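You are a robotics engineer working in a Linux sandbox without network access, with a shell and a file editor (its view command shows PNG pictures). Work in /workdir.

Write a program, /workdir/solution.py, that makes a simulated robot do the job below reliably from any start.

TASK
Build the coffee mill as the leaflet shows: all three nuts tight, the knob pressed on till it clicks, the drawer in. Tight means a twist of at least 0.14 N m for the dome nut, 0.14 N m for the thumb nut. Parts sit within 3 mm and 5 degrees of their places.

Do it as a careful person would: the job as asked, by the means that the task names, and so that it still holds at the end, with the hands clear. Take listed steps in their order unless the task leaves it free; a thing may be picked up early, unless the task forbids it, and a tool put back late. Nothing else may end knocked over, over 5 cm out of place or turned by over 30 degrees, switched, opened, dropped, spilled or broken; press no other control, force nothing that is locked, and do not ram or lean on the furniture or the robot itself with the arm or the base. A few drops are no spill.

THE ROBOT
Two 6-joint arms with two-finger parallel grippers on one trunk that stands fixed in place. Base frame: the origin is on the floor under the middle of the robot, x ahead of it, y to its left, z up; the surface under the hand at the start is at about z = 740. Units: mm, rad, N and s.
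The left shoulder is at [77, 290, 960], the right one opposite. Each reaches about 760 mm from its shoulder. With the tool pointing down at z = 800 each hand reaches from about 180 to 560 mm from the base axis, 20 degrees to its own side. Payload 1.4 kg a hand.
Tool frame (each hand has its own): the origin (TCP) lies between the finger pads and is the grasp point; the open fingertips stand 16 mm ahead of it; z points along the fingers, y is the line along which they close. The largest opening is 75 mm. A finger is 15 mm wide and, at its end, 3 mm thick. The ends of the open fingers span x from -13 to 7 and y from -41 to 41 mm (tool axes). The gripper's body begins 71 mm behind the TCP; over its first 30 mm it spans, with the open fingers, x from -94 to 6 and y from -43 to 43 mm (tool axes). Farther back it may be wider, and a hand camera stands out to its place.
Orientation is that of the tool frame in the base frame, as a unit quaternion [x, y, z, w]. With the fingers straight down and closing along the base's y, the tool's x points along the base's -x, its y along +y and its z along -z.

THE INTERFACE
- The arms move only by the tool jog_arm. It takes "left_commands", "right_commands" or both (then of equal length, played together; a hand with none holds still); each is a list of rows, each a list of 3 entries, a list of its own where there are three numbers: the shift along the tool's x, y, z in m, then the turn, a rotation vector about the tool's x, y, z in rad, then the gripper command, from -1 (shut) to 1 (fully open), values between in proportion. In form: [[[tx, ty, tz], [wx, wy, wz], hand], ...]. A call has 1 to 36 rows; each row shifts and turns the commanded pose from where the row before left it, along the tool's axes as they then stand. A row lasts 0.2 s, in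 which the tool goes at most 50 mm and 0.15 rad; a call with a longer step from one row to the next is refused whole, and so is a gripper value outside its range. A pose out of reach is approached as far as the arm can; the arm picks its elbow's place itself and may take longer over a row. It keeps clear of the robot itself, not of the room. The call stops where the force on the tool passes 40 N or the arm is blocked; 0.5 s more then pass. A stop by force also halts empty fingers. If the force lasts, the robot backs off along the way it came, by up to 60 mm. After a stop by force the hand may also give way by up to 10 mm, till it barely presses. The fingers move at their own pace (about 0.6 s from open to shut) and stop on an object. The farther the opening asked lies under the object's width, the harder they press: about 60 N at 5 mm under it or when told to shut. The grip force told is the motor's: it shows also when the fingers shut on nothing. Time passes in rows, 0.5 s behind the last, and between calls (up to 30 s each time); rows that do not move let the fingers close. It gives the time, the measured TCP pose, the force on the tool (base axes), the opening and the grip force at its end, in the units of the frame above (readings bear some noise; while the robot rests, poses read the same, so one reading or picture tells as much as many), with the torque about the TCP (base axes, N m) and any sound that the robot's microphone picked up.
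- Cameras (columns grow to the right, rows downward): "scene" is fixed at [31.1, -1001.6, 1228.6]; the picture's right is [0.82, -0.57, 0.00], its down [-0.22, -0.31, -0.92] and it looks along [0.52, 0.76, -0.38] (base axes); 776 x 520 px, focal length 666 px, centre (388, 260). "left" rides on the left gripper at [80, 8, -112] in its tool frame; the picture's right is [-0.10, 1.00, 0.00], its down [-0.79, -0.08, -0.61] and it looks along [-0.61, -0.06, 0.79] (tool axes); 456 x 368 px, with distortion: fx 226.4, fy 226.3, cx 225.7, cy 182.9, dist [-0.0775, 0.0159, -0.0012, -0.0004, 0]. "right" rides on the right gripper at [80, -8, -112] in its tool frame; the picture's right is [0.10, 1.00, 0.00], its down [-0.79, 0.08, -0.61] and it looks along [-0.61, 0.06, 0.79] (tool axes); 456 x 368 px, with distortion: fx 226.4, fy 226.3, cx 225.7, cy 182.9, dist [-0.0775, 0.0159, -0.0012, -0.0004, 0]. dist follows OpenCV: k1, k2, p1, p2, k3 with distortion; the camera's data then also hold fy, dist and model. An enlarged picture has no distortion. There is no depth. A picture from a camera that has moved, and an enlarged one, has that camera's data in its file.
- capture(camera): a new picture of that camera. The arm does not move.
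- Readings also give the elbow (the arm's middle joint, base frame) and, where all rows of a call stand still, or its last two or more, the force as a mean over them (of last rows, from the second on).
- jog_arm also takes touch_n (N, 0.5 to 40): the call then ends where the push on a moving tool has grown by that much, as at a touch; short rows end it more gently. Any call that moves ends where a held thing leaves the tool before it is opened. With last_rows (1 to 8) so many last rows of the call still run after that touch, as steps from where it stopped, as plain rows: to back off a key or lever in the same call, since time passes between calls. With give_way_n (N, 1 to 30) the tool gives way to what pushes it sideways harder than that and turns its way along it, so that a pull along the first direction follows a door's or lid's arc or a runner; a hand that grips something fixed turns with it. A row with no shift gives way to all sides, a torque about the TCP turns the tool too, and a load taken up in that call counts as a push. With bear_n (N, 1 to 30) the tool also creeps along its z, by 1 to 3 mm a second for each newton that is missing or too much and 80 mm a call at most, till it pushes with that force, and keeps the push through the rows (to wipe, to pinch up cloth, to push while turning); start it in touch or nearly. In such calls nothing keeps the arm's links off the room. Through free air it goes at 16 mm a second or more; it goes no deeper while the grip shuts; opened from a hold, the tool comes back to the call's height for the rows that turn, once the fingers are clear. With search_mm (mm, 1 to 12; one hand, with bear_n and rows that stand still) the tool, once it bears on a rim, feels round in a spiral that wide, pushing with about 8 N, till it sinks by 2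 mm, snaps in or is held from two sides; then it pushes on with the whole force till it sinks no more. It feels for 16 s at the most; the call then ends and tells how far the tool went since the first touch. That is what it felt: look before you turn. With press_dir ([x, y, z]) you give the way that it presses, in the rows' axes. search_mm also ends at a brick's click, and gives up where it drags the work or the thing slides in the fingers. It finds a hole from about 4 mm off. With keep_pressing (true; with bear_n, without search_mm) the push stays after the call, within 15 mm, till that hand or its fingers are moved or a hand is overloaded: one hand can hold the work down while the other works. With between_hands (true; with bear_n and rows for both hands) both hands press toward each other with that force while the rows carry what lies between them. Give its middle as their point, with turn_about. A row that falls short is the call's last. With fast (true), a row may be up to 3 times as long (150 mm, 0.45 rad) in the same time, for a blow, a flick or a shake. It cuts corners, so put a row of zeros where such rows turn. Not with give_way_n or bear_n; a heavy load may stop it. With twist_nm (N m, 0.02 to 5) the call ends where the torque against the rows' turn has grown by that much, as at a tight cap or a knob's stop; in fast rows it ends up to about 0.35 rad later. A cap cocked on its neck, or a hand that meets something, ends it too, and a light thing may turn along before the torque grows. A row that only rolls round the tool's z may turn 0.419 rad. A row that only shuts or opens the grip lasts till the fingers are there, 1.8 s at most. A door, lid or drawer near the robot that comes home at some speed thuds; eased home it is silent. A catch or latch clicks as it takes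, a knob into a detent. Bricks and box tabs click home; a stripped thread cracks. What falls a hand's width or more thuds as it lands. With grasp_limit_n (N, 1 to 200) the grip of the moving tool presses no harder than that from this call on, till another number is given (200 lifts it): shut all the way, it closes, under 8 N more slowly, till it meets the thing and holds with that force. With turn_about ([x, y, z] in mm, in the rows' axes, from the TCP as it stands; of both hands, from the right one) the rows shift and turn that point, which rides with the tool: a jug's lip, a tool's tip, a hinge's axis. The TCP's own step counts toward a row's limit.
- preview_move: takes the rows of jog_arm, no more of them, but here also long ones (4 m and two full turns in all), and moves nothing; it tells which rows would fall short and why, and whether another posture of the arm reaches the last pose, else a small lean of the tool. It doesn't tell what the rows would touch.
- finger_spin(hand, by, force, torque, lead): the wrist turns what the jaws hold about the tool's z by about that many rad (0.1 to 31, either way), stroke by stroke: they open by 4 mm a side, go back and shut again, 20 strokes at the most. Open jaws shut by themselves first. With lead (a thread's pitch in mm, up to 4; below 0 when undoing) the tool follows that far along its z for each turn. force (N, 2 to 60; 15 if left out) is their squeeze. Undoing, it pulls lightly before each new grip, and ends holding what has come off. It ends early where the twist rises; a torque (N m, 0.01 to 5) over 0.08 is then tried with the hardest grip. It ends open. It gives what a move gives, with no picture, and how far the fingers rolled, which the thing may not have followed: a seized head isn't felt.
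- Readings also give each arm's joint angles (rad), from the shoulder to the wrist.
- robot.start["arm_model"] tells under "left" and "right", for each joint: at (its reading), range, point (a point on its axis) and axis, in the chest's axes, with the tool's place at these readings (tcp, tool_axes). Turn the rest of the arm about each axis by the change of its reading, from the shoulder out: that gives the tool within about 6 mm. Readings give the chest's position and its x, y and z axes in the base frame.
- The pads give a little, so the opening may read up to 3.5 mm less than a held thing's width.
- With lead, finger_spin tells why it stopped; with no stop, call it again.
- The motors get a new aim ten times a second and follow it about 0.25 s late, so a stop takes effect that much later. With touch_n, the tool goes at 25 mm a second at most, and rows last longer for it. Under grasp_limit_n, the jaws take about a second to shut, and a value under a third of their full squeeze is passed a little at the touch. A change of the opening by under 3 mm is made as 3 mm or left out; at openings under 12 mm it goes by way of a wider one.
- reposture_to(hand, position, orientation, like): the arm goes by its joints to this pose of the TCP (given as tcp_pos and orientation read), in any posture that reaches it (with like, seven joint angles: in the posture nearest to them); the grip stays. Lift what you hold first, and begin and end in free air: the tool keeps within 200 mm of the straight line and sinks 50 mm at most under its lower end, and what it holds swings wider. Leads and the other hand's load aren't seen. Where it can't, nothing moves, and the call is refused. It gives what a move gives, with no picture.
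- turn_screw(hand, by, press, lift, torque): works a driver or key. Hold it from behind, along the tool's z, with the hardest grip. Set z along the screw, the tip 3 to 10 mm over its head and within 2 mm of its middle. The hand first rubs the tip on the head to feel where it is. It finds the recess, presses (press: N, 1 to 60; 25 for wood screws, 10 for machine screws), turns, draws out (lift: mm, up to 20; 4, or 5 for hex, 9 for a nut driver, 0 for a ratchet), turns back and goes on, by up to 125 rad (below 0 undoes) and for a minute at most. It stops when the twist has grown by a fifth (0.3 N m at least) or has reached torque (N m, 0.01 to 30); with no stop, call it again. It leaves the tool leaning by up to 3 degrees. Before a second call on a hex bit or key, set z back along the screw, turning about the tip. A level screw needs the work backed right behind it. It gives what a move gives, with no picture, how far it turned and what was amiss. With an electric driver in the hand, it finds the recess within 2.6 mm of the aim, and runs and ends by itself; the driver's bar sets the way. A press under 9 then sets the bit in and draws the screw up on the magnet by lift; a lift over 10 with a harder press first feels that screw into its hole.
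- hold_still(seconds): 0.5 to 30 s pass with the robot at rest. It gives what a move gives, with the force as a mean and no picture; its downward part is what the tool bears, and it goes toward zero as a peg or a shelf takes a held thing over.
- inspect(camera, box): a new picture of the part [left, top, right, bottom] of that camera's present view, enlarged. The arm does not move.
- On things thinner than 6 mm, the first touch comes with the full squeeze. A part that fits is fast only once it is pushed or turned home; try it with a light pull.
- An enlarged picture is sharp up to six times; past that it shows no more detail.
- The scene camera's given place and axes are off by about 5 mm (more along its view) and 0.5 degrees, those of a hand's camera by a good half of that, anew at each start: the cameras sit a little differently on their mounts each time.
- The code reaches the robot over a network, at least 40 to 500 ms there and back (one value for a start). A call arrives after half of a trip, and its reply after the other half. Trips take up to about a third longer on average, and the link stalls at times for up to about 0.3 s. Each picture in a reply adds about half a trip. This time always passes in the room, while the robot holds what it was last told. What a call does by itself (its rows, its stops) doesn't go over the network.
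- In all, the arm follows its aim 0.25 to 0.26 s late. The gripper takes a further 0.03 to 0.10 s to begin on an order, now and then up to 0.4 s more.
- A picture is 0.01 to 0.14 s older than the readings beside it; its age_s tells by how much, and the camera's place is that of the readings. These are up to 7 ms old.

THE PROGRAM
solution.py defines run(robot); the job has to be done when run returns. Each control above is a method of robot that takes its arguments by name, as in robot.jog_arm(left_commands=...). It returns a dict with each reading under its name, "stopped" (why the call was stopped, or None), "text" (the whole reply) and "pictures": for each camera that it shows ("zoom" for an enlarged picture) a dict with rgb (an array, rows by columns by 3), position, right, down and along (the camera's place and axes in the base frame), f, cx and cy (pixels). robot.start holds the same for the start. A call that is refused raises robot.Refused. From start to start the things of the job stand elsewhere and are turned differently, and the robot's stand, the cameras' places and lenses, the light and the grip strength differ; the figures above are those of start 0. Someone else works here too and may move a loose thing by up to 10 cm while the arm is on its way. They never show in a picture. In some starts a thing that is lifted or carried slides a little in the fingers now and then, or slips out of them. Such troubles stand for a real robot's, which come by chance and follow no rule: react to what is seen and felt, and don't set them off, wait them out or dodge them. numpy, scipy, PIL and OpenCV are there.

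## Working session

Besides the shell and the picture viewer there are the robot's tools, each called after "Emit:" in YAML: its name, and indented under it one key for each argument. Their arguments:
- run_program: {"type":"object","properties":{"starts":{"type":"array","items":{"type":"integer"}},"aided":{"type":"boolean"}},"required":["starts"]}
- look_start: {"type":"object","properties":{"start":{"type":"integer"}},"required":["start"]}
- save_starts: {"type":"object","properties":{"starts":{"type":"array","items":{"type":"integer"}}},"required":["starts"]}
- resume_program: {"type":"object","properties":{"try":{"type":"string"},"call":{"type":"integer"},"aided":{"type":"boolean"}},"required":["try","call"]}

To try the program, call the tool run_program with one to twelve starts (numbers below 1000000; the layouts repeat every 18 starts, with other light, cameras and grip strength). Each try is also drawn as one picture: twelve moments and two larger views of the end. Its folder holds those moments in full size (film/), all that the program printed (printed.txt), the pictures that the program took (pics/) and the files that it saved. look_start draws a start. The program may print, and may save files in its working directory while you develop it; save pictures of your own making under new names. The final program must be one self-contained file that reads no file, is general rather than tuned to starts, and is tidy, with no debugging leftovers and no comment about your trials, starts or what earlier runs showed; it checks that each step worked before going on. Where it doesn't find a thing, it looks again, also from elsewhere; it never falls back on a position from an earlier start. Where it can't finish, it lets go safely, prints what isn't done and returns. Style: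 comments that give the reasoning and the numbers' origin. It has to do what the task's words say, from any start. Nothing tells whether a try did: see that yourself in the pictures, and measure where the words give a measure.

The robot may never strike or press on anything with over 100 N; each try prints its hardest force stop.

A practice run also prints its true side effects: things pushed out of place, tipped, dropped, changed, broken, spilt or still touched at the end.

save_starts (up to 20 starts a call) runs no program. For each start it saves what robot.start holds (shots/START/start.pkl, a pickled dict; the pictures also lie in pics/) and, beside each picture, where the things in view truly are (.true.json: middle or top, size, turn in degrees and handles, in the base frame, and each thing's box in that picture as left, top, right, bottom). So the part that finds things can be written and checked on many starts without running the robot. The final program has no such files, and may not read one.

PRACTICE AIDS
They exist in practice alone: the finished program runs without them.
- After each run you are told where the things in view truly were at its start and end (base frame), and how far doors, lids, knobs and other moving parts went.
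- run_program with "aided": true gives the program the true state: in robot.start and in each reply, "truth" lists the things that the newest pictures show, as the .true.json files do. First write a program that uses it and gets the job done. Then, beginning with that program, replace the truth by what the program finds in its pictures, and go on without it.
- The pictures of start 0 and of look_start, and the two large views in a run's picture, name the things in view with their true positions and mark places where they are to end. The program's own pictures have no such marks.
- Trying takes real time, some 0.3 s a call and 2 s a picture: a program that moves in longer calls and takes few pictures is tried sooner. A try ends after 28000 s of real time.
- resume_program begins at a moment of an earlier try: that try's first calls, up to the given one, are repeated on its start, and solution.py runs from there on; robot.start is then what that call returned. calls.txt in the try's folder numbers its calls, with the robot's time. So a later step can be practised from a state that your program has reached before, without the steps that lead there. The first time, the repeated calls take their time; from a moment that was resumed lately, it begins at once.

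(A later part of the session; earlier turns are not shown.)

```bash
cd /workdir; cat src/68_seats.py src/70_job.py src/72_mill.py
```

```text
# ---------------------------------------------------------------------------------------------
# The finished mill: heights over the table
# ---------------------------------------------------------------------------------------------

SEATS = {"spindle": 50.5, "ring burr": 67.2, "hopper": TOP, "thumb nut": 96.0, "lid": 133.2,
         "sleeve": 151.2, "setting ring": 163.3, "crank": 171.3, "dome nut": 179.3, "knob": 179.3}
SPINDLE_TOP = 185.0
STUD_TOP = 104.0
SHOULDERS = 16.0                    # under its tip the spindle steps out twice within so many mm
BOSS = 32.5                         # where the hopper's bore begins, over its foot
LID_BORE = 2.5                      # and the lid's
THREADED = {"hopper": BOSS, "lid": LID_BORE, "sleeve": 0, "setting ring": 0}    # these slide on the spindle


def seats_of(name, count=24, yaw=0.0):
    return pose(SEATS[name] * EZ, rot(EZ * yaw)) @ turns(count)


PITCH = 1.0                         # mm a turn, of all three threads
LOOSE = 36                          # an opening that clears a nut by 7 mm a side
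NUT_WIDTHS = (17.0, 20.6)           # as the jaws read it, over flats or corners; the crank's hub is wider
TIGHT = 0.36                        # N m: twice what is asked, as the reading is good to 0.05 or so
PIN_LENGTH = 16.0

STEADY = [Grasp("crank", (*PIN, 0), 11, 180 + aside, lean, 5.8, 13, abs(aside - 15) / 90 + (75 - lean) / 12)
          for aside in range(-45, 76, 15) for lean in (55, 65, 70, 75)]
# At this lean the wrist stands straight over the fingertips, so pressing doesn't bend it.
PRESS = Grasp("knob", AXIS, 22, 0, 10, 30, turn=(0, 0, 0))


# ---------------------------------------------------------------------------------------------
# The job
# ---------------------------------------------------------------------------------------------

class Job(Hands):
    """The leaflet's steps. The left hand builds; the right one passes things, watches and holds."""

    clicked = False                 # whether the knob was heard to snap on

    def part(self, name):
        """The loose part of that name; the one that is fitted, if none is loose."""
        things = [thing for thing in self.stock if thing.name == name]
        thing = min(things, key=lambda thing: (thing.seat is not None, thing.T is None))
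        if thing.T is None:
            if thing.fallen and name in ("ring burr", *THREADED):       # then it may be on the spindle
                thing.seat = pose(SEATS[name] * EZ)
            raise Trouble(f"the {name} was not found")
        return thing

    # Step 1. The box stands too far out for a hand to turn the nuts, so it is drawn nearer.

    def sites(self):
        """Near enough to spin the nuts from straight above, with both studs equally far away, and
        within the right hand's reach as well. Each comes with its cost."""
        for reach, bearing in product(range(310, 411, 10), np.radians(range(-50, 11, 3))):
            site = upright(*(self.left.chain.base + reach * heading(bearing))[:2], TABLE, bearing - 3 * np.pi / 4)
            if self.eyes.map.inside(apply(site, block(74, 74, [0]))).min() > 0:
                # Over the spindle, the wrist has to bend down almost to its stop.
                top = pose(site[:3, 3] + 15 * heading(bearing) + (SPINDLE_TOP + 25) * EZ, hand_axes(bearing))
                yield (max(reach - 365, 0) / 8 + abs(reach - 350) / 20 + abs(site[1, 3] - 135) / 20
                       + 5 * (not self.left.reaches(top))), site

    def plan_lane(self, sites):
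        """Choose the box's way, round the stand; gives the loose things that lie in it."""
        box, best = self.part("box"), (np.inf, None, None)
        outlines = {thing: thinned(apply(thing.T, thing.shape.wire) * [1, 1, 0], 8)
                    for thing in self.bench.things if thing is not box}
        here = box.T[:3, 3]
        detours = [[]] + [[here + aside * heading(angle), here + aside * heading(angle) - onward * EX]
                          for aside in (60, 110, 160) for onward in (0, 140)
                          for angle in np.radians(range(90, 271, 15))]
        ways = [(cost + (norm(np.diff([here, *via, site[:3, 3]], axis=0)).sum() - norm(site[:3, 3] - here)) / 60
                 + len(via) / 8, via, site) for cost, site in sites for via in detours
                if not via or via[-1][0] > site[0, 3]]
        for cost, via, site in sorted(ways, key=first):
            if cost > best[0]:
                break
            lane = lane_to(box.T, via, site)
            for stand in self.bench.named("stand"):
                # It is screwed down, so the box would tip over it; the drawer must pass it too.
                cost += crowding(np.array([*lane, site @ pose(-150 * EY)]), outlines[stand], 22) ** 2 / 20
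                cost += 3 * crowding(lane, outlines[stand], 10)
            if cost < best[0] and self.eyes.map.inside(lane[:, :3, 3]).min() > 50:
                crowd = [thing for thing, points in outlines.items() if thing.name != "stand" and (
                    crowding(lane, points, 12) or beside(lane[-1:], points).min() < 0.7 * self.ELBOW_ROOM)]
                best = min(best, (cost + len(crowd), lane, crowd), key=first)
        if best[1] is None:
            raise Trouble("there is no room for the mill within reach")
        _, self.lane, crowd = best
        return crowd

    def longest_haul(self):
        """The arm and grasp that take the box farthest along its lane, and the poses on the way."""
        hauls = [(1, None, None, None)]
        for (arm, grasp), (cost, _) in self.picks(self.part("box")).items():
            tools = self.lane @ grasp.T
            fine = [arm.chain.margin(q) > 0.1 and TRUNK.gap(np.eye(4), gripper(grasp.opening, True), tool) > 15
                    for q, tool in zip(arm.chain.solve(tools), tools)]
            count = np.argmin(fine + [False])
            hauls.append((count - min(3 * cost, count / 2), arm, grasp, self.lane[:count]))
        _, arm, grasp, way = max(hauls, key=first)
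        if arm is None:
            raise Trouble("no grasp was found for the box")
        return arm, grasp, way

    def haul(self, box, arm, grasp, way):
        """Slide the box along; bearing part of its weight eases the pull on the soft wrist."""
        if self.take(arm, box, grasp):
            arm.bear(0.4 * WEIGHT["box"])
            path = [arm.angles(T @ inv(arm.hold), 0.0) for T in way]
            stopped = arm.follow(arm.sweep_to(path, 0.3), free=False)
            self.note("hauled", arm, way[-1] @ inv(arm.hold), stopped)
            # The soft arm stays some centimetres behind, so it is sent on by as much.
            lag = change_between(arm.T, way[-1] @ inv(arm.hold)) * [1, 1, 0, 0, 0, 1]
            beyond = nudged(way[-1] @ inv(arm.hold), lag)
            if not stopped and norm(lag) < 40 and arm.reaches(beyond):
                arm.follow(arm.sweep_to([arm.angles(beyond)], 0.2), free=False)
                self.note("hauled", arm, way[-1] @ inv(arm.hold))
            arm.play([arm.q], False)        # take the strain out before the fingers open
            self.release(arm)
            self.rise(arm, 70)
            box.T = upright(*box.T[:2, 3], TABLE, yaw_of(box.T))
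            self.find_again(box, [self.eyes.look(arm)])

    def set_box(self):
        box = self.part("box")
        crowd = self.plan_lane(list(self.sites()))
        site = self.lane[-1]
        self.note("site", site, [thing.name for thing in crowd])
        slack = 15                  # mm off the site that will do; more with each haul
        for _ in range(16):
            # What is easiest to take goes first, and makes room for the rest.
            if not any(map(self.move_aside, sorted(crowd, key=lambda thing: -beside(self.lane[:1], thing.middle[None])))):
                if any(crowding(self.lane, apply(thing.T, thing.shape.knots), 2) for thing in crowd):
                    raise Trouble("no room could be made for the box")
                if norm(change_between(site, box.T) * [1, 1, 0, 0, 0, 120]) < slack:
                    self.lane = box.T[None]
                    return
                self.haul(box, *self.longest_haul())
                slack += 5
            crowd = self.plan_lane([(0, site)])
        raise Trouble("the box could not be brought within reach")

    # Measuring the mill

    def two_views(self, watcher, points):
        """Enlarged pictures of the points from the left hand and from the watching one."""
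        wides = [(arm, self.eyes.look(arm)) for arm in (self.left, watcher) if arm]
        self.note("located", [wide.located for _, wide in wides])
        self.carry(self.left)
        return [self.close_up(arm, wide, points) for arm, wide in wides if wide.located or arm is self.left]

    def find_mill(self, watcher):
        box = self.part("box")
        if self.refit(box, self.two_views(watcher, apply(box.T, box.shape.knots)), STANDING, 6) < SEEN:
            self.miss(box)
        for thing in self.bench.things:
            if thing.seat is not None:
                thing.T = box.T @ thing.seat

    def look_over(self, point, watched=True):
        """Bring the empty left hand's camera nearly over a point of the mill; gives the watcher."""
        arm = self.left
        outward = np.arctan2(*(point - arm.chain.base)[1::-1])
        arm.opening = Arm.OPEN
        tools = [pose(point + 35 * heading(outward) + rise * EZ, hand_axes(outward, lean))
                 for rise in (40, 70, 100, 130) for lean in (0, 0.1, 0.2, 0.3, 0.45)]
        # So high up, the wrist can't always bend straight down.
        self.go(arm, next((T for T in tools if arm.reaches(T) and min(self.bench.headroom(arm, [T])) > 10), tools[-1]))
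        watcher = self.watch(arm, point, []) if watched else None
        self.find_mill(watcher)
        return watcher

    def fitted(self, thing):
        thing.seat = inv(self.part("box").T) @ thing.T

    def spindle_tip(self, views=()):
        """The spindle's pin stays in its bearing, but it may lean."""
        spindle = self.part("spindle")
        if views:
            self.refit(spindle, views, np.eye(6)[:, 3:5] * 0.02, 5)
            self.fitted(spindle)
        return apply(spindle.T, (0, 0, SPINDLE_TOP - SEATS["spindle"]))

    def sits_right(self, thing, watcher):
        """See whether a part that was left on the mill is where it belongs."""
        box, name = self.part("box"), thing.name
        place = apply(self.part("crank").T, (*PIN, 0)) if name == "knob" else box.T[:3, 3]
        askew = wrap(yaw_of(thing.T) - yaw_of(box.T) - np.pi / 4, np.pi) if name == "hopper" else 0
        goal = upright(*place[:2], TABLE + SEATS[name], yaw_of(thing.T) - askew)
        if name == "crank":
            self.find_crank(watcher)
        else:
            starts = [thing.T] + [shifted(goal, rise * EZ) for rise in (0, 8, 16)]
            views = self.two_views(watcher, np.vstack([apply(T, thing.shape.knots) for T in starts]))
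            if self.refit(thing, views, np.diag([1, 1, 2, 0.02, 0.02, 0.02]), 4, starts=starts) < SEEN:
                self.miss(thing)
        self.fitted(thing)
        off = change_between(goal, thing.T)
        self.note("left", inv(goal) @ thing.T, thing.seat)
        # The crank hangs down until its nut is on, and the knob stands proud until it has clicked.
        high, slant = {"crank": (5.5, 25), "knob": (6, 10)}.get(name, (2.5, 6))
        thing.home = norm(off[:2]) < 4 and abs(off[2]) < high and norm(off[3:5]) < np.radians(slant)
        return thing.home

    def see_to(self, name, put_on):
        """Put a part on, unless it is on already and sits right."""
        thing = self.part(name)
        if thing.seat is None or not self.sits_right(thing, self.look_over(thing.middle)):
            put_on(name)

    # Fitting a part

    def bring(self, thing, seats, rise, grasps=None):
        """Fetch a part and hold it a little more than rise over one of its seats on the box.

        Gives its goal there, and the hand that watches."""
        box, arm = self.part("box"), self.left
        _, goal = self.fetch(thing, box.T @ seats, (rise + 8) * EZ, [arm], grasps)
        seat = inv(box.T) @ goal
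        self.go(arm, self.over(goal, rise + 12))
        watcher = self.watch(arm, goal[:3, 3] + rise * EZ, [thing])
        self.find_mill(watcher)
        return box.T @ seat, watcher

    def over(self, goal, rise):
        """The left tool's pose that has the held part so high over the goal."""
        return shifted(goal, rise * EZ) @ inv(self.left.hold)

    def measure(self, watcher, *points):
        """See how the part sits in the fingers; gives the views, which also show the points."""
        arm = self.left
        views = self.two_views(watcher, np.vstack([apply(arm.held.T, arm.held.shape.knots), *points]))
        self.check_hold(arm, views)
        return views

    def line_up(self, goal, rise, mouth=0.0, turn=0.02):
        arm = self.left
        self.slide(arm, self.over(goal, rise + 5), 40, free=False)
        self.eyes.look(arm)
        arm.settle(self.over(goal, rise + 2.5), 0.7, apply(arm.hold, (0, 0, mouth)), turn)
        self.note("before", arm, self.over(goal, rise))

    def enter(self, goal, watcher, rise, depth, mouth=0.0, turn=0.02, twist=0.0):
        """Lower the held part through a narrow place, which it meets so high over the goal.

        Where it sticks, a light push may let a chamfer guide it. Else it is lifted a little and
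        tried again round about; one that only fits at the right turn also turned by steps of twist."""
        arm = self.left
        self.line_up(goal, rise, mouth, turn)
        for k in range(12):
            aim = nudged(goal, np.r_[0.6 * np.sqrt(max(k - 1, 0)) * heading(2.4 * k), twist * (k // 2) * (-1) ** k * EZ])
            if k % 3 == 1:
                self.measure(watcher)
            point, inside = apply(arm.hold, (0, 0, mouth)), self.over(aim, rise - depth)
            if k:
                arm.settle(shifted(inside, ((arm.T - inside)[2, 3] + 3) * EZ), 0.6, point, turn)
            if not arm.creep(inside, point, 1.3 * turn) and not twist:
                arm.bear(arm.load - 4)
                arm.bear(arm.load + 4)
            self.carry(arm)
            if (apply(arm.T, point) - apply(inside, point))[2] < 1.2:
                return self.note("inside", arm, inside, k)
            self.note("stuck", arm, inside)
        raise Trouble(f"the {arm.held.name} does not go in")

    def set_home(self, goal, watcher, clear, *narrow, **how):
        """Lower the held part through its last narrow place and press it onto its seat. Then leave
        it there, rise clear of the mill, and see that it sits right."""
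        arm, thing, weight = self.left, self.left.held, self.left.load
        for _ in range(2):
            self.enter(goal, watcher, *narrow, **how)
            self.slide(arm, self.over(goal, 0), 30, free=False)
            arm.bear(-4)
            self.note("pressed", arm, self.over(goal, 0))
            self.measure(watcher)
            self.note("seat", inv(goal) @ thing.T)
            if thing.T[2, 3] - goal[2, 3] < (6 if thing.name == "knob" else 2):
                break
            arm.bear(weight)
        self.release(arm)
        self.fitted(thing)
        self.rise(arm, clear + 8)
        if not self.sits_right(thing, watcher):
            raise Trouble(f"the {thing.name} does not sit right")

    def set_spindle(self, name):
        clear = TOP - SEATS[name] + 5
        goal, watcher = self.bring(self.part(name), seats_of(name), clear)
        self.measure(watcher)
        self.set_home(goal, watcher, clear + 12, 7, 5)      # the pin is 7 mm long

    def over_spindle(self, name, seats, grasps=None):
        """Bring a part over the spindle's tip; gives its goal, that goal in line with the tip, and the watcher."""
        clear = SPINDLE_TOP - SEATS[name]
        goal, watcher = self.bring(self.part(name), seats, clear, grasps)
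        tip = self.spindle_tip(self.measure(watcher, self.spindle_tip() - 25 * EZ))
        return goal, shifted(goal, (tip - goal[:3, 3]) * [1, 1, 0]), watcher

    def set_burr(self, name):
        goal, in_line, watcher = self.over_spindle(name, seats_of(name))
        clear = SPINDLE_TOP - SEATS[name]
        self.slide(self.left, self.over(in_line, clear + 5))
        self.slide(self.left, self.over(in_line, clear - 35))
        self.set_home(goal, watcher, clear, TOP - SEATS[name], 5)

    def set_hopper(self, name):
        goal, in_line, watcher = self.over_spindle(name, seats_of(name, 2, np.pi / 4))
        clear, box = SPINDLE_TOP - SEATS[name], self.part("box")
        self.enter(in_line, watcher, clear - BOSS, SHOULDERS, BOSS)
        # Its holes leave the studs 0.7 mm all round, so both are measured again from close by.
        self.slide(self.left, self.over(goal, STUD_TOP - TOP + 10), 40, free=False)
        seat = inv(box.T) @ goal
        self.find_mill(watcher)
        self.measure(watcher)
        self.set_home(box.T @ seat, watcher, clear, STUD_TOP - TOP, 4, turn=0.007, twist=0.008)

    def set_lid(self, name):
        _, in_line, watcher = self.over_spindle(name, seats_of(name))
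        clear = SPINDLE_TOP - SEATS[name]
        self.slide(self.left, self.over(in_line, clear + 5))
        # Its bore is wide for the spindle, but narrow for the hopper's boss, on which the sleeve sits.
        self.set_home(in_line, watcher, clear, SEATS["sleeve"] - SEATS[name] - LID_BORE, 6, LID_BORE)

    def slip_on(self, name):
        _, in_line, watcher = self.over_spindle(name, seats_of(name))
        clear = SPINDLE_TOP - SEATS[name]
        self.set_home(in_line, watcher, clear, clear, SHOULDERS)
```

```bash
cd /workdir; cat src/74_nuts.py; ls cases | grep 048; ps aux | grep rp.py | head -3
```

```text
    # The nuts

    def free_turn(self, nut, seat):
        """The first and last heading of the longest stroke that the left hand can give a nut."""
        arm, grasp = self.left, GRASPS[nut.name][0]
        hand, solids = gripper(LOOSE, True), self.bench.solids([nut], arm)
        if self.right.held is None:     # then it will make way
            solids.pop()

        def free(yaw):
            tools = [upright(*seat[:3, 3] + rise * EZ, yaw) @ grasp.T for rise in (2, 7)]
            return all(arm.reaches(T) and min(hand.gap(T, *solid) for solid in solids) > 2 for T in tools)

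        outward = np.arctan2(*(seat[:3, 3] - arm.chain.base)[1::-1])
        runs = [list(run) for fits, run in groupby(outward + np.radians(range(120, -121, -5)), free) if fits]
        run = max(runs, key=len, default=[])
        if len(run) < 10:
            raise Trouble(f"there is no room to turn the {nut.name}")
        return run[0], run[-1]

    def stroke(self, nut, seat, last, step):
        """Grip the nut and turn it on to the heading last; gives whether it met resistance.

        Its height is reckoned from the turns, which is surer than a picture from one side."""
        arm = self.left
        centre, yaw = nut.T[:3, 3], yaw_of(arm.T @ arm.hold)
        start = upright(*centre, yaw) @ inv(arm.hold)
        path = arm.arc_to(start, centre, -clockwise(yaw, last), step, PITCH)
        commands = arm.led(path)
        # The joints' friction is taken up first, or it would pass for the nut's resistance.
        arm.opening = 0
        arm.play([arm.angles(start, 0.0) + 0.8 * (commands[0] - path[0])] * 3, False)
        if not NUT_WIDTHS[0] < arm.width < NUT_WIDTHS[1]:
            raise Trouble(f"the fingers have missed the {nut.name}")
        stopped = arm.play([*commands, commands[-1]], False, fast=True, twist_nm=0.12)
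        turned = clockwise(yaw, yaw_of(arm.T @ arm.hold))
        nut.T = upright(*centre[:2], max(centre[2] - PITCH * turned / (2 * np.pi), seat[2, 3]), yaw - turned)
        self.note("stroke", arm, nut.T @ inv(arm.hold), arm.torque, np.degrees(turned))
        return stopped is not None

    def turn_back(self, nut, first, step):
        arm = self.left
        arm.opening = LOOSE
        arm.play([arm.q] * 2, False)
        arm.follow(arm.arc_to(nut.T @ inv(arm.hold), nut.T[:3, 3], clockwise(first, yaw_of(nut.T), 1.5), step), fast=True)
        nut.T = upright(*nut.T[:3, 3], first)
        self.note("back", arm, nut.T @ inv(arm.hold))

    def tighten(self, nut, last):
        """Turn on by degrees until the wrist feels the twist; False if the nut turns freely after all."""
        arm, free = self.left, 0
        while clockwise(yaw_of(nut.T), last) > 0.05 and free < 4:
            before = arm.angles(nut.T @ inv(arm.hold), 0.0)
            # Once the nut is hard down, the twist grows by 4 N m for each radian of the command.
            nut.T = nut.T @ pose(R=rot(-EZ * np.clip((1.3 * TIGHT - arm.torque[2]) / 4, 0.03, 0.08)))
            q = arm.angles(nut.T @ inv(arm.hold), 0.0)
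            arm.play([q + arm.band * np.clip((q - before) / 0.002, -1, 1)] * 2, False)
            self.note("twist", arm, nut.T @ inv(arm.hold), arm.torque)
            if arm.torque[2] > TIGHT:
                return True
            free += arm.torque[2] < 0.13
        return False

    def caught(self):
        """Whether the thread holds the nut against a light tug aside."""
        arm, start = self.left, self.left.T
        tug = 9 * start[:3, 1] + 3 * EZ
        self.slide(arm, shifted(start, tug), 30, free=False)
        self.note("tug", arm, start)
        return (arm.T - start)[:3, 3] @ unit(tug) < 4.5

    def start_nut(self, seat, clear):
        """Set the held nut on the tip of its thread, which is so long, and turn it till it catches."""
        arm, nut = self.left, self.left.held
        first, last = self.free_turn(nut, seat)
        for k in range(6):
            aim = upright(*seat[:3, 3] + 0.8 * np.sqrt(k) * heading(2.4 * k), first - 0.05)
            arm.follow(arm.arc_to(arm.T, nut.T[:3, 3], clockwise(first - 0.05, yaw_of(nut.T), 1.5), 0.12))
            self.line_up(aim, clear)
            arm.creep(self.over(aim, clear - 0.5), arm.hold[:3, 3])
            self.note("on tip", arm, self.over(aim, clear))
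            # Under a light push, and stirred a little, its chamfer finds the tip.
            tool = arm.T
            arm.bear(-3)
            arm.follow([arm.angles(shifted(tool, 1.2 * heading(angle) * (angle < 6.5)), 0.0)
                        for angle in np.arange(0, 8, 0.7)], free=False)
            self.carry(arm)
            self.note("wiggled", arm, self.over(aim, clear))
            nut.T, arm.held = shifted(aim, (clear - 1.2) * EZ), None
            self.fitted(nut)
            self.stroke(nut, seat, last, 0.12)
            arm.bear(0)
            if self.caught():
                return
            nut.seat, arm.held = None, nut
            self.rise(arm, 10)
        raise Trouble(f"the {nut.name} does not catch its thread")

    def run_down(self, nut, seat):
        """Screw on a nut that has caught its thread; the left hand is round it."""
        arm = self.left
        arm.hold = inv(GRASPS[nut.name][0].T)
        first, last = self.free_turn(nut, seat)
        self.note("range", np.degrees([first, last]))
        for count in range(int(9 * 2 * np.pi / (first - last))):    # the longest thread takes seven turns
            self.turn_back(nut, first, 0.25 if count else 0.12)
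            if count % 4 == 0:
                self.eyes.look(arm)
            arm.settle(nut.T @ inv(arm.hold), 2.5, (0, 0, TIP), 0.035)
            for _ in range(3):
                met = clockwise(yaw_of(nut.T), last) > 0.4 and self.stroke(nut, seat, last, 0.25)
                self.fitted(nut)
                if met and self.tighten(nut, last):
                    return
        raise Trouble(f"the {nut.name} does not get tight")

    def find_nut(self, nut, seat, watcher):
        """See how high a nut stands on its thread."""
        starts = [nut.T] + [upright(*seat[:3, 3] + rise * EZ) for rise in (0, 3, 6)]
        views = self.two_views(watcher, np.vstack([apply(T, nut.shape.knots) for T in starts]))
        if self.refit(nut, views, np.eye(6)[:, :3] * [0.5, 0.5, 2], 3, starts=starts) < SEEN:
            self.miss(nut)
        self.note("nut", inv(seat) @ nut.T)
        self.fitted(nut)

    def return_to_nut(self, nut):
        """Bring the open left hand round a nut that is on its thread."""
        arm, grasp = self.left, GRASPS[nut.name][0]
        nut.T = upright(*nut.T[:3, 3], np.mean(self.free_turn(nut, nut.T)))
        arm.opening = LOOSE
        self.go(arm, shifted(nut.T @ grasp.T, 25 * EZ))
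        self.eyes.look(arm)
        arm.settle(shifted(nut.T @ grasp.T, 20 * EZ), 2.5)
        self.slide(arm, nut.T @ grasp.T, 25)

    def leave_nut(self, nut, seat):
        """The seat is given on the box, which the last twist may have shifted."""
        arm, box = self.left, self.part("box")
        arm.opening = LOOSE
        arm.play([arm.q] * 3, False)
        self.rise(arm, 35)
        watcher = self.watch(arm, nut.middle, [nut])
        self.find_mill(watcher)
        self.find_nut(nut, box.T @ seat, watcher)
        nut.home = (nut.seat - seat)[2, 3] < 2.2
        if not nut.home:
            raise Trouble(f"the {nut.name} is not down on its seat")

    def set_thumb_nut(self, stud):
        box, seat = self.part("box"), pose((*stud, SEATS["thumb nut"]))
        for nut in self.bench.named("thumb nut"):
            if nut.seat is not None and norm((nut.seat - seat)[:2, 3]) < 8:
                self.find_nut(nut, box.T @ seat, self.look_over(nut.middle + 50 * EZ))
                goal = upright(*nut.T[:2, 3], TABLE + SEATS["thumb nut"])
                self.return_to_nut(nut)
                break
        else:
            nut, clear = self.part("thumb nut"), STUD_TOP - SEATS["thumb nut"]
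            start = self.free_turn(nut, box.T @ seat)[0] - yaw_of(box.T)
            seats = np.array([seat @ upright(0, 0, 0, start - less) for less in (0.1, 0.3)])
            # From 20 mm over the stud, the hand's own camera still sees it under the nut.
            goal, watcher = self.bring(nut, seats, clear + 18, GRASPS["thumb nut"][:1])
            tip = Thing("stud", box.T @ pose((*stud, 0)))
            self.refit(tip, self.measure(watcher, apply(tip.T, tip.shape.knots)),
                       np.eye(6)[:, :3] * [1.5, 1.5, 0.3], 3, box)
            goal = shifted(goal, (tip.T - goal)[:3, 3] * [1, 1, 0])
            self.park(self.right)       # the turning arm swings out towards it
            self.start_nut(goal, clear)
        self.run_down(nut, goal)
        self.leave_nut(nut, seat)
044_start39_0048_again_dome_nut.pkl
044_start44_0048_again_thumb_nut.pkl
046_start57_0482_hold_hopper.pkl
046_start59_0481_again_spindle.pkl
046_start68_0488_finder.pkl
046_start69_0048_again_sleeve.pkl
046_start69_0485_finder.pkl
046_start69_0488_again_ring_burr.pkl
048_start101_0155_job.pkl
048_start104_0941_job.pkl
agent    15812  0.0  0.0   4320  2612 ?        S    03:35   0:00 grep rp.py
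```

```bash
cd /workdir; cat src/55_find.py; awk 'length>110' dev/mill.py | wc -l; awk 'length>120' dev/mill.py | wc -l; python dev/names.py dev/mill.py; python -m pyflakes dev/mill.py; cat dev/names.py
```

```text
# ---------------------------------------------------------------------------------------------
# Finding the parts
# ---------------------------------------------------------------------------------------------

PAINTS = ["red", "brown", "wood", "brass", "black", "steel"]
LOOKS = {paint: np.eye(6, dtype=np.float32)[k] for k, paint in enumerate(PAINTS)}
LOOKS["steel"] = np.float32([0, 0, 0, 0, 0.8, 1])
LOOKS["dark"] = np.float32([0, 0, 0, 0, 1, 0.7])
LOOKS["black"] = np.float32([0, 0, 0, 0, 1, 0.3])
LOOKS["any"] = np.ones(6, np.float32)
CUTS = {"box": (6, 84), "drawer": (4, 32), "hopper": (5, 40), "ring burr": (4, 30), "lid": (1,),
        "crank": (4,), "setting ring": (4,), "knob": (13,), "spindle": (8,)}
MISTAKEN = {"spindle": 2, "crank": 2, "drawer": 4, "knob": 6}       # turns that the votes can't tell apart
# Largest and plainest first, since each one found explains away its pixels.
INVENTORY = ["box", "drawer", "hopper", "lid", "stand", "crank", "ring burr", "knob", "thumb nut",
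             "thumb nut", "spindle", "sleeve", "setting ring", "dome nut"]


def leeway(name, T, solids=()):
    """How a part on the table may be off. The long spindle may rest with its tip on another."""
    middle = apply(T, SHAPES[name].middle)
    ways = [np.eye(6)[:, :2] * 6, lever([EZ], middle, T[:3, 3]) * (0.3 if name == "knob" else 0.08)]
    if name == "spindle" and any(SHAPES[name].gap(T, *solid) < 3 for solid in solids):
        ways.append(lever([unit(np.cross(EZ, T[:3, 2]))], apply(T, (0, 0, 7)), T[:3, 3]) * 0.06)
    return np.hstack(ways)


def seek(name, T, views, blockers=(), most=1):
    """The best agreements with their poses, of those on a grid round T; near ones are preferred.

    The spindle's sides mirror the table, and only at a fine grain outdo the edge of its shadow."""
    shape, middle = SHAPES[name], apply(T, SHAPES[name].middle)
    grain = 0.8 if name == "spindle" else np.clip(shape.radius / 35, 1.2, 3)
    count, step = 11 if name == "spindle" else 8, 1.7 * grain
    grid = np.insert(np.mgrid[-count:count + 1, -count:count + 1].reshape(2, -1).T, 2, 0, 1)
    turnings = np.zeros(1) if is_round(name, T) else np.arange(-(count // 2), count // 2 + 1)
    scores = agreement(shape, T, views, blockers, turnings * step / shape.radius, grid * step, grain)
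    far = (norm(grid) ** 2 + turnings[:, None] ** 2) / count ** 2
    best = np.unravel_index(np.argsort(0.1 * far - scores, axis=None)[:most], scores.shape)
    return [(scores[row, column], pose(middle + grid[column] * step, rot(EZ * turnings[row] * step / shape.radius))
             @ shifted(T, -middle)) for row, column in zip(*best)]


def seek_thing(thing, views, blockers):
    """Seek a thing round where it should be, and a fallen one in all the ways that it may lie.

    Gives the share of its outline that the views bear out, and its pose."""
    name, starts = thing.name, [thing.T]
    if thing.fallen and name in UPSET:
        rests = [None] + [turn for turn, _, _ in UPSET[name]]
        yaws = np.linspace(0, 2 * np.pi, int(thing.shape.radius / 3.5) + 6, endpoint=False)
        if all(abs(thing.lay(turn)[2, 2] - thing.T[2, 2]) > 0.001 for turn in rests):
            starts = []             # it was let go of while tilted
        starts += [thing.lay(turn, yaw) for turn in rests
                   for yaw in yaws[:1 if is_round(name, thing.lay(turn)) else None]]
    if starts and name in LYING and tilt_of(thing.T) > 1:       # it may have rolled or swung round
        end = apply(thing.T, (0, 0, 20))
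        starts += [pose(end, rot(EZ * k * 13 / thing.shape.radius)) @ shifted(thing.T, -end)
                   for k in range(-4, 5) if k]
    results, found = [], [seek(name, T, views, blockers, 12) for T in starts]
    for k in {0, *np.argsort([-best[0][0] for best in found])[:4]}:
        for _, T in found[k]:       # a rim has two edges, and a fit may settle on the wrong one
            T, borne = fit(thing.shape, T, views, leeway(name, T, blockers), 4, blockers)
            results.append((borne - 0.05 * (k > 0), T))
    return max(results, key=first)


def faced(T, views):
    """The box's pose turned by quarters, so that its front and studs are where the views show them.

    A front that would be in view but isn't there counts against a turn, so a hidden one is found too."""
    def front(T):
        squarely = [unit(apply(T, SHAPES["front"].middle) - view.eye) @ T[:3, 1] for view in views]
        scores = [agreement(SHAPES["front"], T, [view]).item() for view in views]
        return sum(max(weight, 0) * (score - 0.25) for weight, score in zip(squarely, scores) if score)

    T = max(T @ turns(4)[:2], key=lambda T: agreement(SHAPES["studs"], T, views))
    return max(T @ turns(2), key=front)


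class Finder:
    """Finds parts on the table in pictures of known pose.

    A place inside a part shows that part's paint in every picture. So all pictures vote on the
    paint at each place, a part's cross-section is matched to the votes, and the best few places
    are put to the test by fitting the part's edges."""

    CELL = 2 * TableMap.CELL

    def __init__(self, table, views):
        self.table, self.views, self.solids = table, views, []
        self.grid = table.points(np.moveaxis(np.mgrid[:table.SHAPE[0]:2, :table.SHAPE[1]:2], 0, -1) + 0.5)
        self.on_table = table.inside(self.grid) > -5
        self.paints, self.worths = zip(*map(self.paints_in, views))

    def paints_in(self, view):
        """The share of each paint (0 to 255) where the picture falls on the table, and its worth."""
        image, worth = self.table.lay(view)
        light = np.log(image + 1)
        small, worth = light[::4, ::4], worth[::2, ::2] * (worth[::2, ::2] > 0.2)
        bare = (worth[::2, ::2] > 0) & self.on_table[::2, ::2] & (np.ptp(small, axis=-1) < 0.4)
        plain = np.median(small[bare], 0) if bare.any() else np.zeros(3, np.float32)
        bare &= np.ptp(small - plain, axis=-1) < 0.12
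        # The table's own colour round each place stands for the light and the camera's cast.
        for tolerance, sigma in ((0.5, 8), (0.25, 4), (0.15, 3)):
            weight = (bare & (np.abs(small - plain).max(-1) < tolerance)).astype(np.float32)[..., None]
            plain = ((cv2.GaussianBlur(small * weight, (0, 0), sigma) + 0.01 * plain)
                     / (cv2.GaussianBlur(weight, (0, 0), sigma)[..., None] + 0.01))
        light -= cv2.resize(plain, light.shape[1::-1])
        # In linear light, gloss adds alike to all three colours and so leaves this hue alone.
        # It was measured as 0 for the red, 0.22 for the brown, 0.44 for wood and 0.58 for brass.
        red, green, blue = cv2.split(np.exp(2.2 * light))
        hue = (green - blue) / np.maximum(red - blue, 1e-3)
        coloured = (red - blue > 0.3 * red) & (red > 0.06) & (hue < 0.75)
        grey = light[..., 1]
        # Steel is as grey as the table, but glints and has sharp contrasts, which shadows lack.
        sharp = cv2.morphologyEx(grey, cv2.MORPH_GRADIENT, np.ones((3, 3), np.uint8)) > 0.24
        paint = np.where(coloured, np.digitize(hue, [0.1, 0.33, 0.51]),
                         np.where(grey < -0.65, 4, np.where(sharp | (grey > 0.17), 5, 6)))
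        shares = [cv2.resize(np.uint8(255) * (paint == k), worth.shape[::-1], interpolation=cv2.INTER_AREA)
                  for k in range(len(PAINTS))]
        return np.array(shares), np.minimum(worth, 1.2)

    def explain(self, shape, T):
        """Leave a known solid's paint and edges out from now on."""
        self.solids.append((shape, T))
        for view, worth in zip(self.views, self.worths):
            view.cover(shape, T, round(min(1 + 1.5 * view.scale_at(apply(T, shape.middle)), 6)))
            pixels = self.table.spread(view.project(self.table.coarse))[::2, ::2]
            worth[~view.shows(pixels, 0)] = 0

    def index(self, points):
        """Column and row in the grid."""
        return ((points - self.grid[0, 0]) / self.CELL)[..., 1::-1]

    def votes(self, height, paints):
        """For each of the paints, the share of the pictures that show it so high over each place."""
        total, weight = 0, 0.5      # one poor picture alone doesn't carry the vote
        for view, shares, worth in zip(self.views, self.paints, self.worths):
            scale = (view.eye[2] - TABLE) / (view.eye[2] - TABLE - height)
            if scale > 0:
                stretch = np.c_[scale * np.eye(2), (1 - scale) * self.index(view.eye)]
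                layers = np.array([cv2.warpAffine(layer, stretch, worth.shape[::-1], flags=cv2.WARP_INVERSE_MAP + 1)
                                   for layer in (worth, *(worth * np.tensordot(
                                       LOOKS[paint], shares, 1) / 255 for paint in paints))])
                total, weight = total + layers[1:], weight + layers[0]
        return total / weight

    def candidates(self, name, count):
        """The poses at which the part's cross-section best matches the votes."""
        shape, rest = SHAPES[name], resting(name)
        heights, paints = CUTS.get(name, (6,)), sorted(set(shape.paints))
        votes = [self.votes(height, ["any"] + paints) for height in heights]
        half = int((shape.radius + 40) / self.CELL)
        flat = np.moveaxis(np.mgrid[-half:half + 1, -half:half + 1], 0, -1) * self.CELL
        best, yaws = np.full(self.on_table.shape, -9.0), np.zeros(self.on_table.shape)
        for turn in turns(1 if is_round(name, rest) else 36):
            score = 0
            for height, (other, *own) in zip(heights, votes):
                depths = np.maximum.reduceat(shape.heights(turn @ rest, np.insert(flat, 2, height, -1)),
                                             shape.firsts, -1)
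                depth, painted = depths.min(-1), np.array(shape.paints)[depths.argmin(-1)]
                inside, near, far = (weight / weight.sum() for weight in (
                    np.clip(0.5 - depth / self.CELL, 0, 1), abs(depth - 8) < 4, abs(depth - 30) < 10))
                # Just outside there is other paint, and farther out mostly bare table.
                score = score - min(0.7, 18 / shape.radius) * cv2.filter2D(other, -1, far)
                for paint, vote in zip(paints, own):
                    share = inside * (painted == paint)
                    if share.any():
                        score = score + cv2.filter2D(vote, -1, share - share.sum() * near)
            yaws[score / len(heights) > best] = yaw_of(turn)
            best = np.maximum(best, score / len(heights))
        best[~self.on_table] = -9
        for solid, T in self.solids:
            near = norm(self.grid - apply(T, solid.middle)) < solid.radius + 20
            best[near] = np.where(solid.distance(T, self.grid[near] + 8 * EZ) < 5, -9, best[near])
        peaks = np.argwhere(best == cv2.dilate(best, np.ones((9, 9), np.uint8)))
        peaks = sorted(map(tuple, peaks), key=lambda peak: -best[peak])[:count]
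        return [(best[peak], upright(*self.grid[peak], yaws[peak]) @ rest) for peak in peaks]

    def best_views(self, shape, T, count):
        """The views that show most of a shape, and only one of them from each place."""
        points = apply(T, shape.knots[::len(shape.knots) // 20 + 1])
        worths = [np.mean(view.shows(view.project(points), 5)) ** 2 * min(view.scale_at(points.mean(0)), 1.3)
                  for view in self.views]
        best = {tuple(view.eye.round()): (worth, view) for worth, view in sorted(zip(worths, self.views), key=first)}
        return [view for worth, view in sorted(best.values(), key=first)[-count:] if worth > 0.05]

    def test(self, name, T):
        """Seek a part's edges round about the pose T; gives how well they agree, and the pose."""
        shape, middle = SHAPES[name], apply(T, SHAPES[name].middle)
        views = self.best_views(shape, T, 9 if name == "box" else 5)
        starts = [seek(name, pose(middle) @ turn @ shifted(T, -middle), views)[0]
                  for turn in turns(MISTAKEN.get(name, 1))]
        results = [(0.0, T)]
        for _, T in sorted(starts, key=first)[-2:]:
            T = fit(shape, T, views, leeway(name, T, self.solids), 4)[0]
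            if name == "box":
                T = fit(shape, faced(T, views), views, leeway(name, T), 3)[0]
            if all(shape.gap(T, *solid) > -5 for solid in self.solids):
                results.append((agreement(shape, T, views).item(), T))
        return max(results, key=first)

    def find(self, thing):
        """The likeliest poses of a thing with their scores, the best first.

        Where it was last seen is tried first; where it was sought in vain counts for less."""
        def places():
            if thing.T is not None:
                yield 0.45, thing.lay()
            yield from self.candidates(thing.name, 6)

        results = []
        for vote, T in places():
            score, T = self.test(thing.name, T)
            wrong = sum(norm(apply(T, thing.shape.middle) - place) < 15 for place in thing.mistakes)
            if score > 0.1 or vote > 0.25:
                results.append((score + min(vote, 4 * score) - 0.2 * wrong, T))
            if score > 0.45 and vote > 0.4 and not wrong:
                break
        return sorted(results, key=first, reverse=True)
30
5
unused local at in turned
unused local T in draw
unused local blockers in fit
unused local middle in fit
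unused local row in agreement
unused local inner in gripper
unused local levels in gripper
unused local T in body
unused local pivots in body
unused local extra in push
unused local start in arc_to
unused local centre in arc_to
unused local lead in arc_to
unused local at in sweep_to
unused local cell in scene_tiles
unused local name in round_grasps
unused local low in round_grasps
unused local width in round_grasps
unused local spare in round_grasps
unused local name in named
unused local but in room
unused local but in solids
unused local looking in solids
unused local whole in solids
unused local middle in seek
unused local yaws in seek_thing
unused local end in seek_thing
unused local T in front
unused local paint in paints_in
unused local stretch in votes
unused local points in best_views
unused local middle in test
unused local freedom in refit
unused local reach in refit
unused local what in note
unused local probes in watch
unused local thing in options
unused local places in options
unused local approach in options
unused local grasps in options
unused local width in turn_over
unused local low in turn_over
unused local tilted in turn_over
unused local here in plan_lane
unused local detours in plan_lane
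unused local points in two_views
unused local outward in look_over
unused local yaw in free
unused local tool in start_nut
unused local start in set_thumb_nut
unused local level in find_crank
unused local droops in find_crank
unused local eye in hidden
unused local radius in set_drawer
unused local across in set_drawer
unused globals ['linear_sum_assignment', 'run']
unknown attrs ['Refused', 'equations', 'inspect', 'jog_arm', 'neighbors', 'reduceat', 'simplices', 'start']
unused members ['cells', 'force']
"""Undefined globals, unknown attributes and unused names in a built file."""
import ast, builtins, symtable, sys, re
src = open(sys.argv[1]).read()
top = symtable.symtable(src, 'x', 'exec')
defined = {s.get_name() for s in top.get_symbols() if s.is_assigned() or s.is_imported() or s.is_namespace()}
used = set()
def walk(t):
    for s in t.get_symbols():
        if s.is_referenced() and (s.is_global() or t is top):
            used.add(s.get_name())
            if s.get_name() not in defined and not hasattr(builtins, s.get_name()): print('undefined', s.get_name(), 'in', t.get_name())
        if t is not top and s.is_local() and not s.is_referenced() and s.get_name() not in ('_', 'self', '.0') and t.get_type() == 'function' and not any(s.get_name() in [x.get_name() for x in c.get_symbols()] for c in t.get_children()):
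            print('unused local', s.get_name(), 'in', t.get_name())
    for c in t.get_children(): walk(c)
walk(top)
print('unused globals', sorted(defined - used))
tree = ast.parse(src)
attrs_set = {n.attr for n in ast.walk(tree) if isinstance(n, ast.Attribute) and isinstance(n.ctx, ast.Store)}
members = set()
for c in ast.walk(tree):
    if isinstance(c, ast.ClassDef):
        for n in c.body:
            if isinstance(n, ast.FunctionDef): members.add(n.name)
            if isinstance(n, ast.Assign): members |= {x.id for t in n.targets for x in ast.walk(t) if isinstance(x, ast.Name)}
loads = {n.attr for n in ast.walk(tree) if isinstance(n, ast.Attribute) and isinstance(n.ctx, ast.Load)}
import numpy as np, cv2
from scipy.spatial.transform import Rotation
known = set(dir(np)) | set(dir(np.ndarray)) | set(dir(cv2)) | set(dir(list)) | set(dir(dict)) | set(dir(str)) | set(dir(set)) | set(dir(np.linalg)) | set(dir(Rotation))
print('unknown attrs', sorted(loads - attrs_set - members - known))
print('unused members', sorted(m for m in (members | attrs_set) - loads if not m.startswith('__')))
python3.13: No module named pyflakes
```

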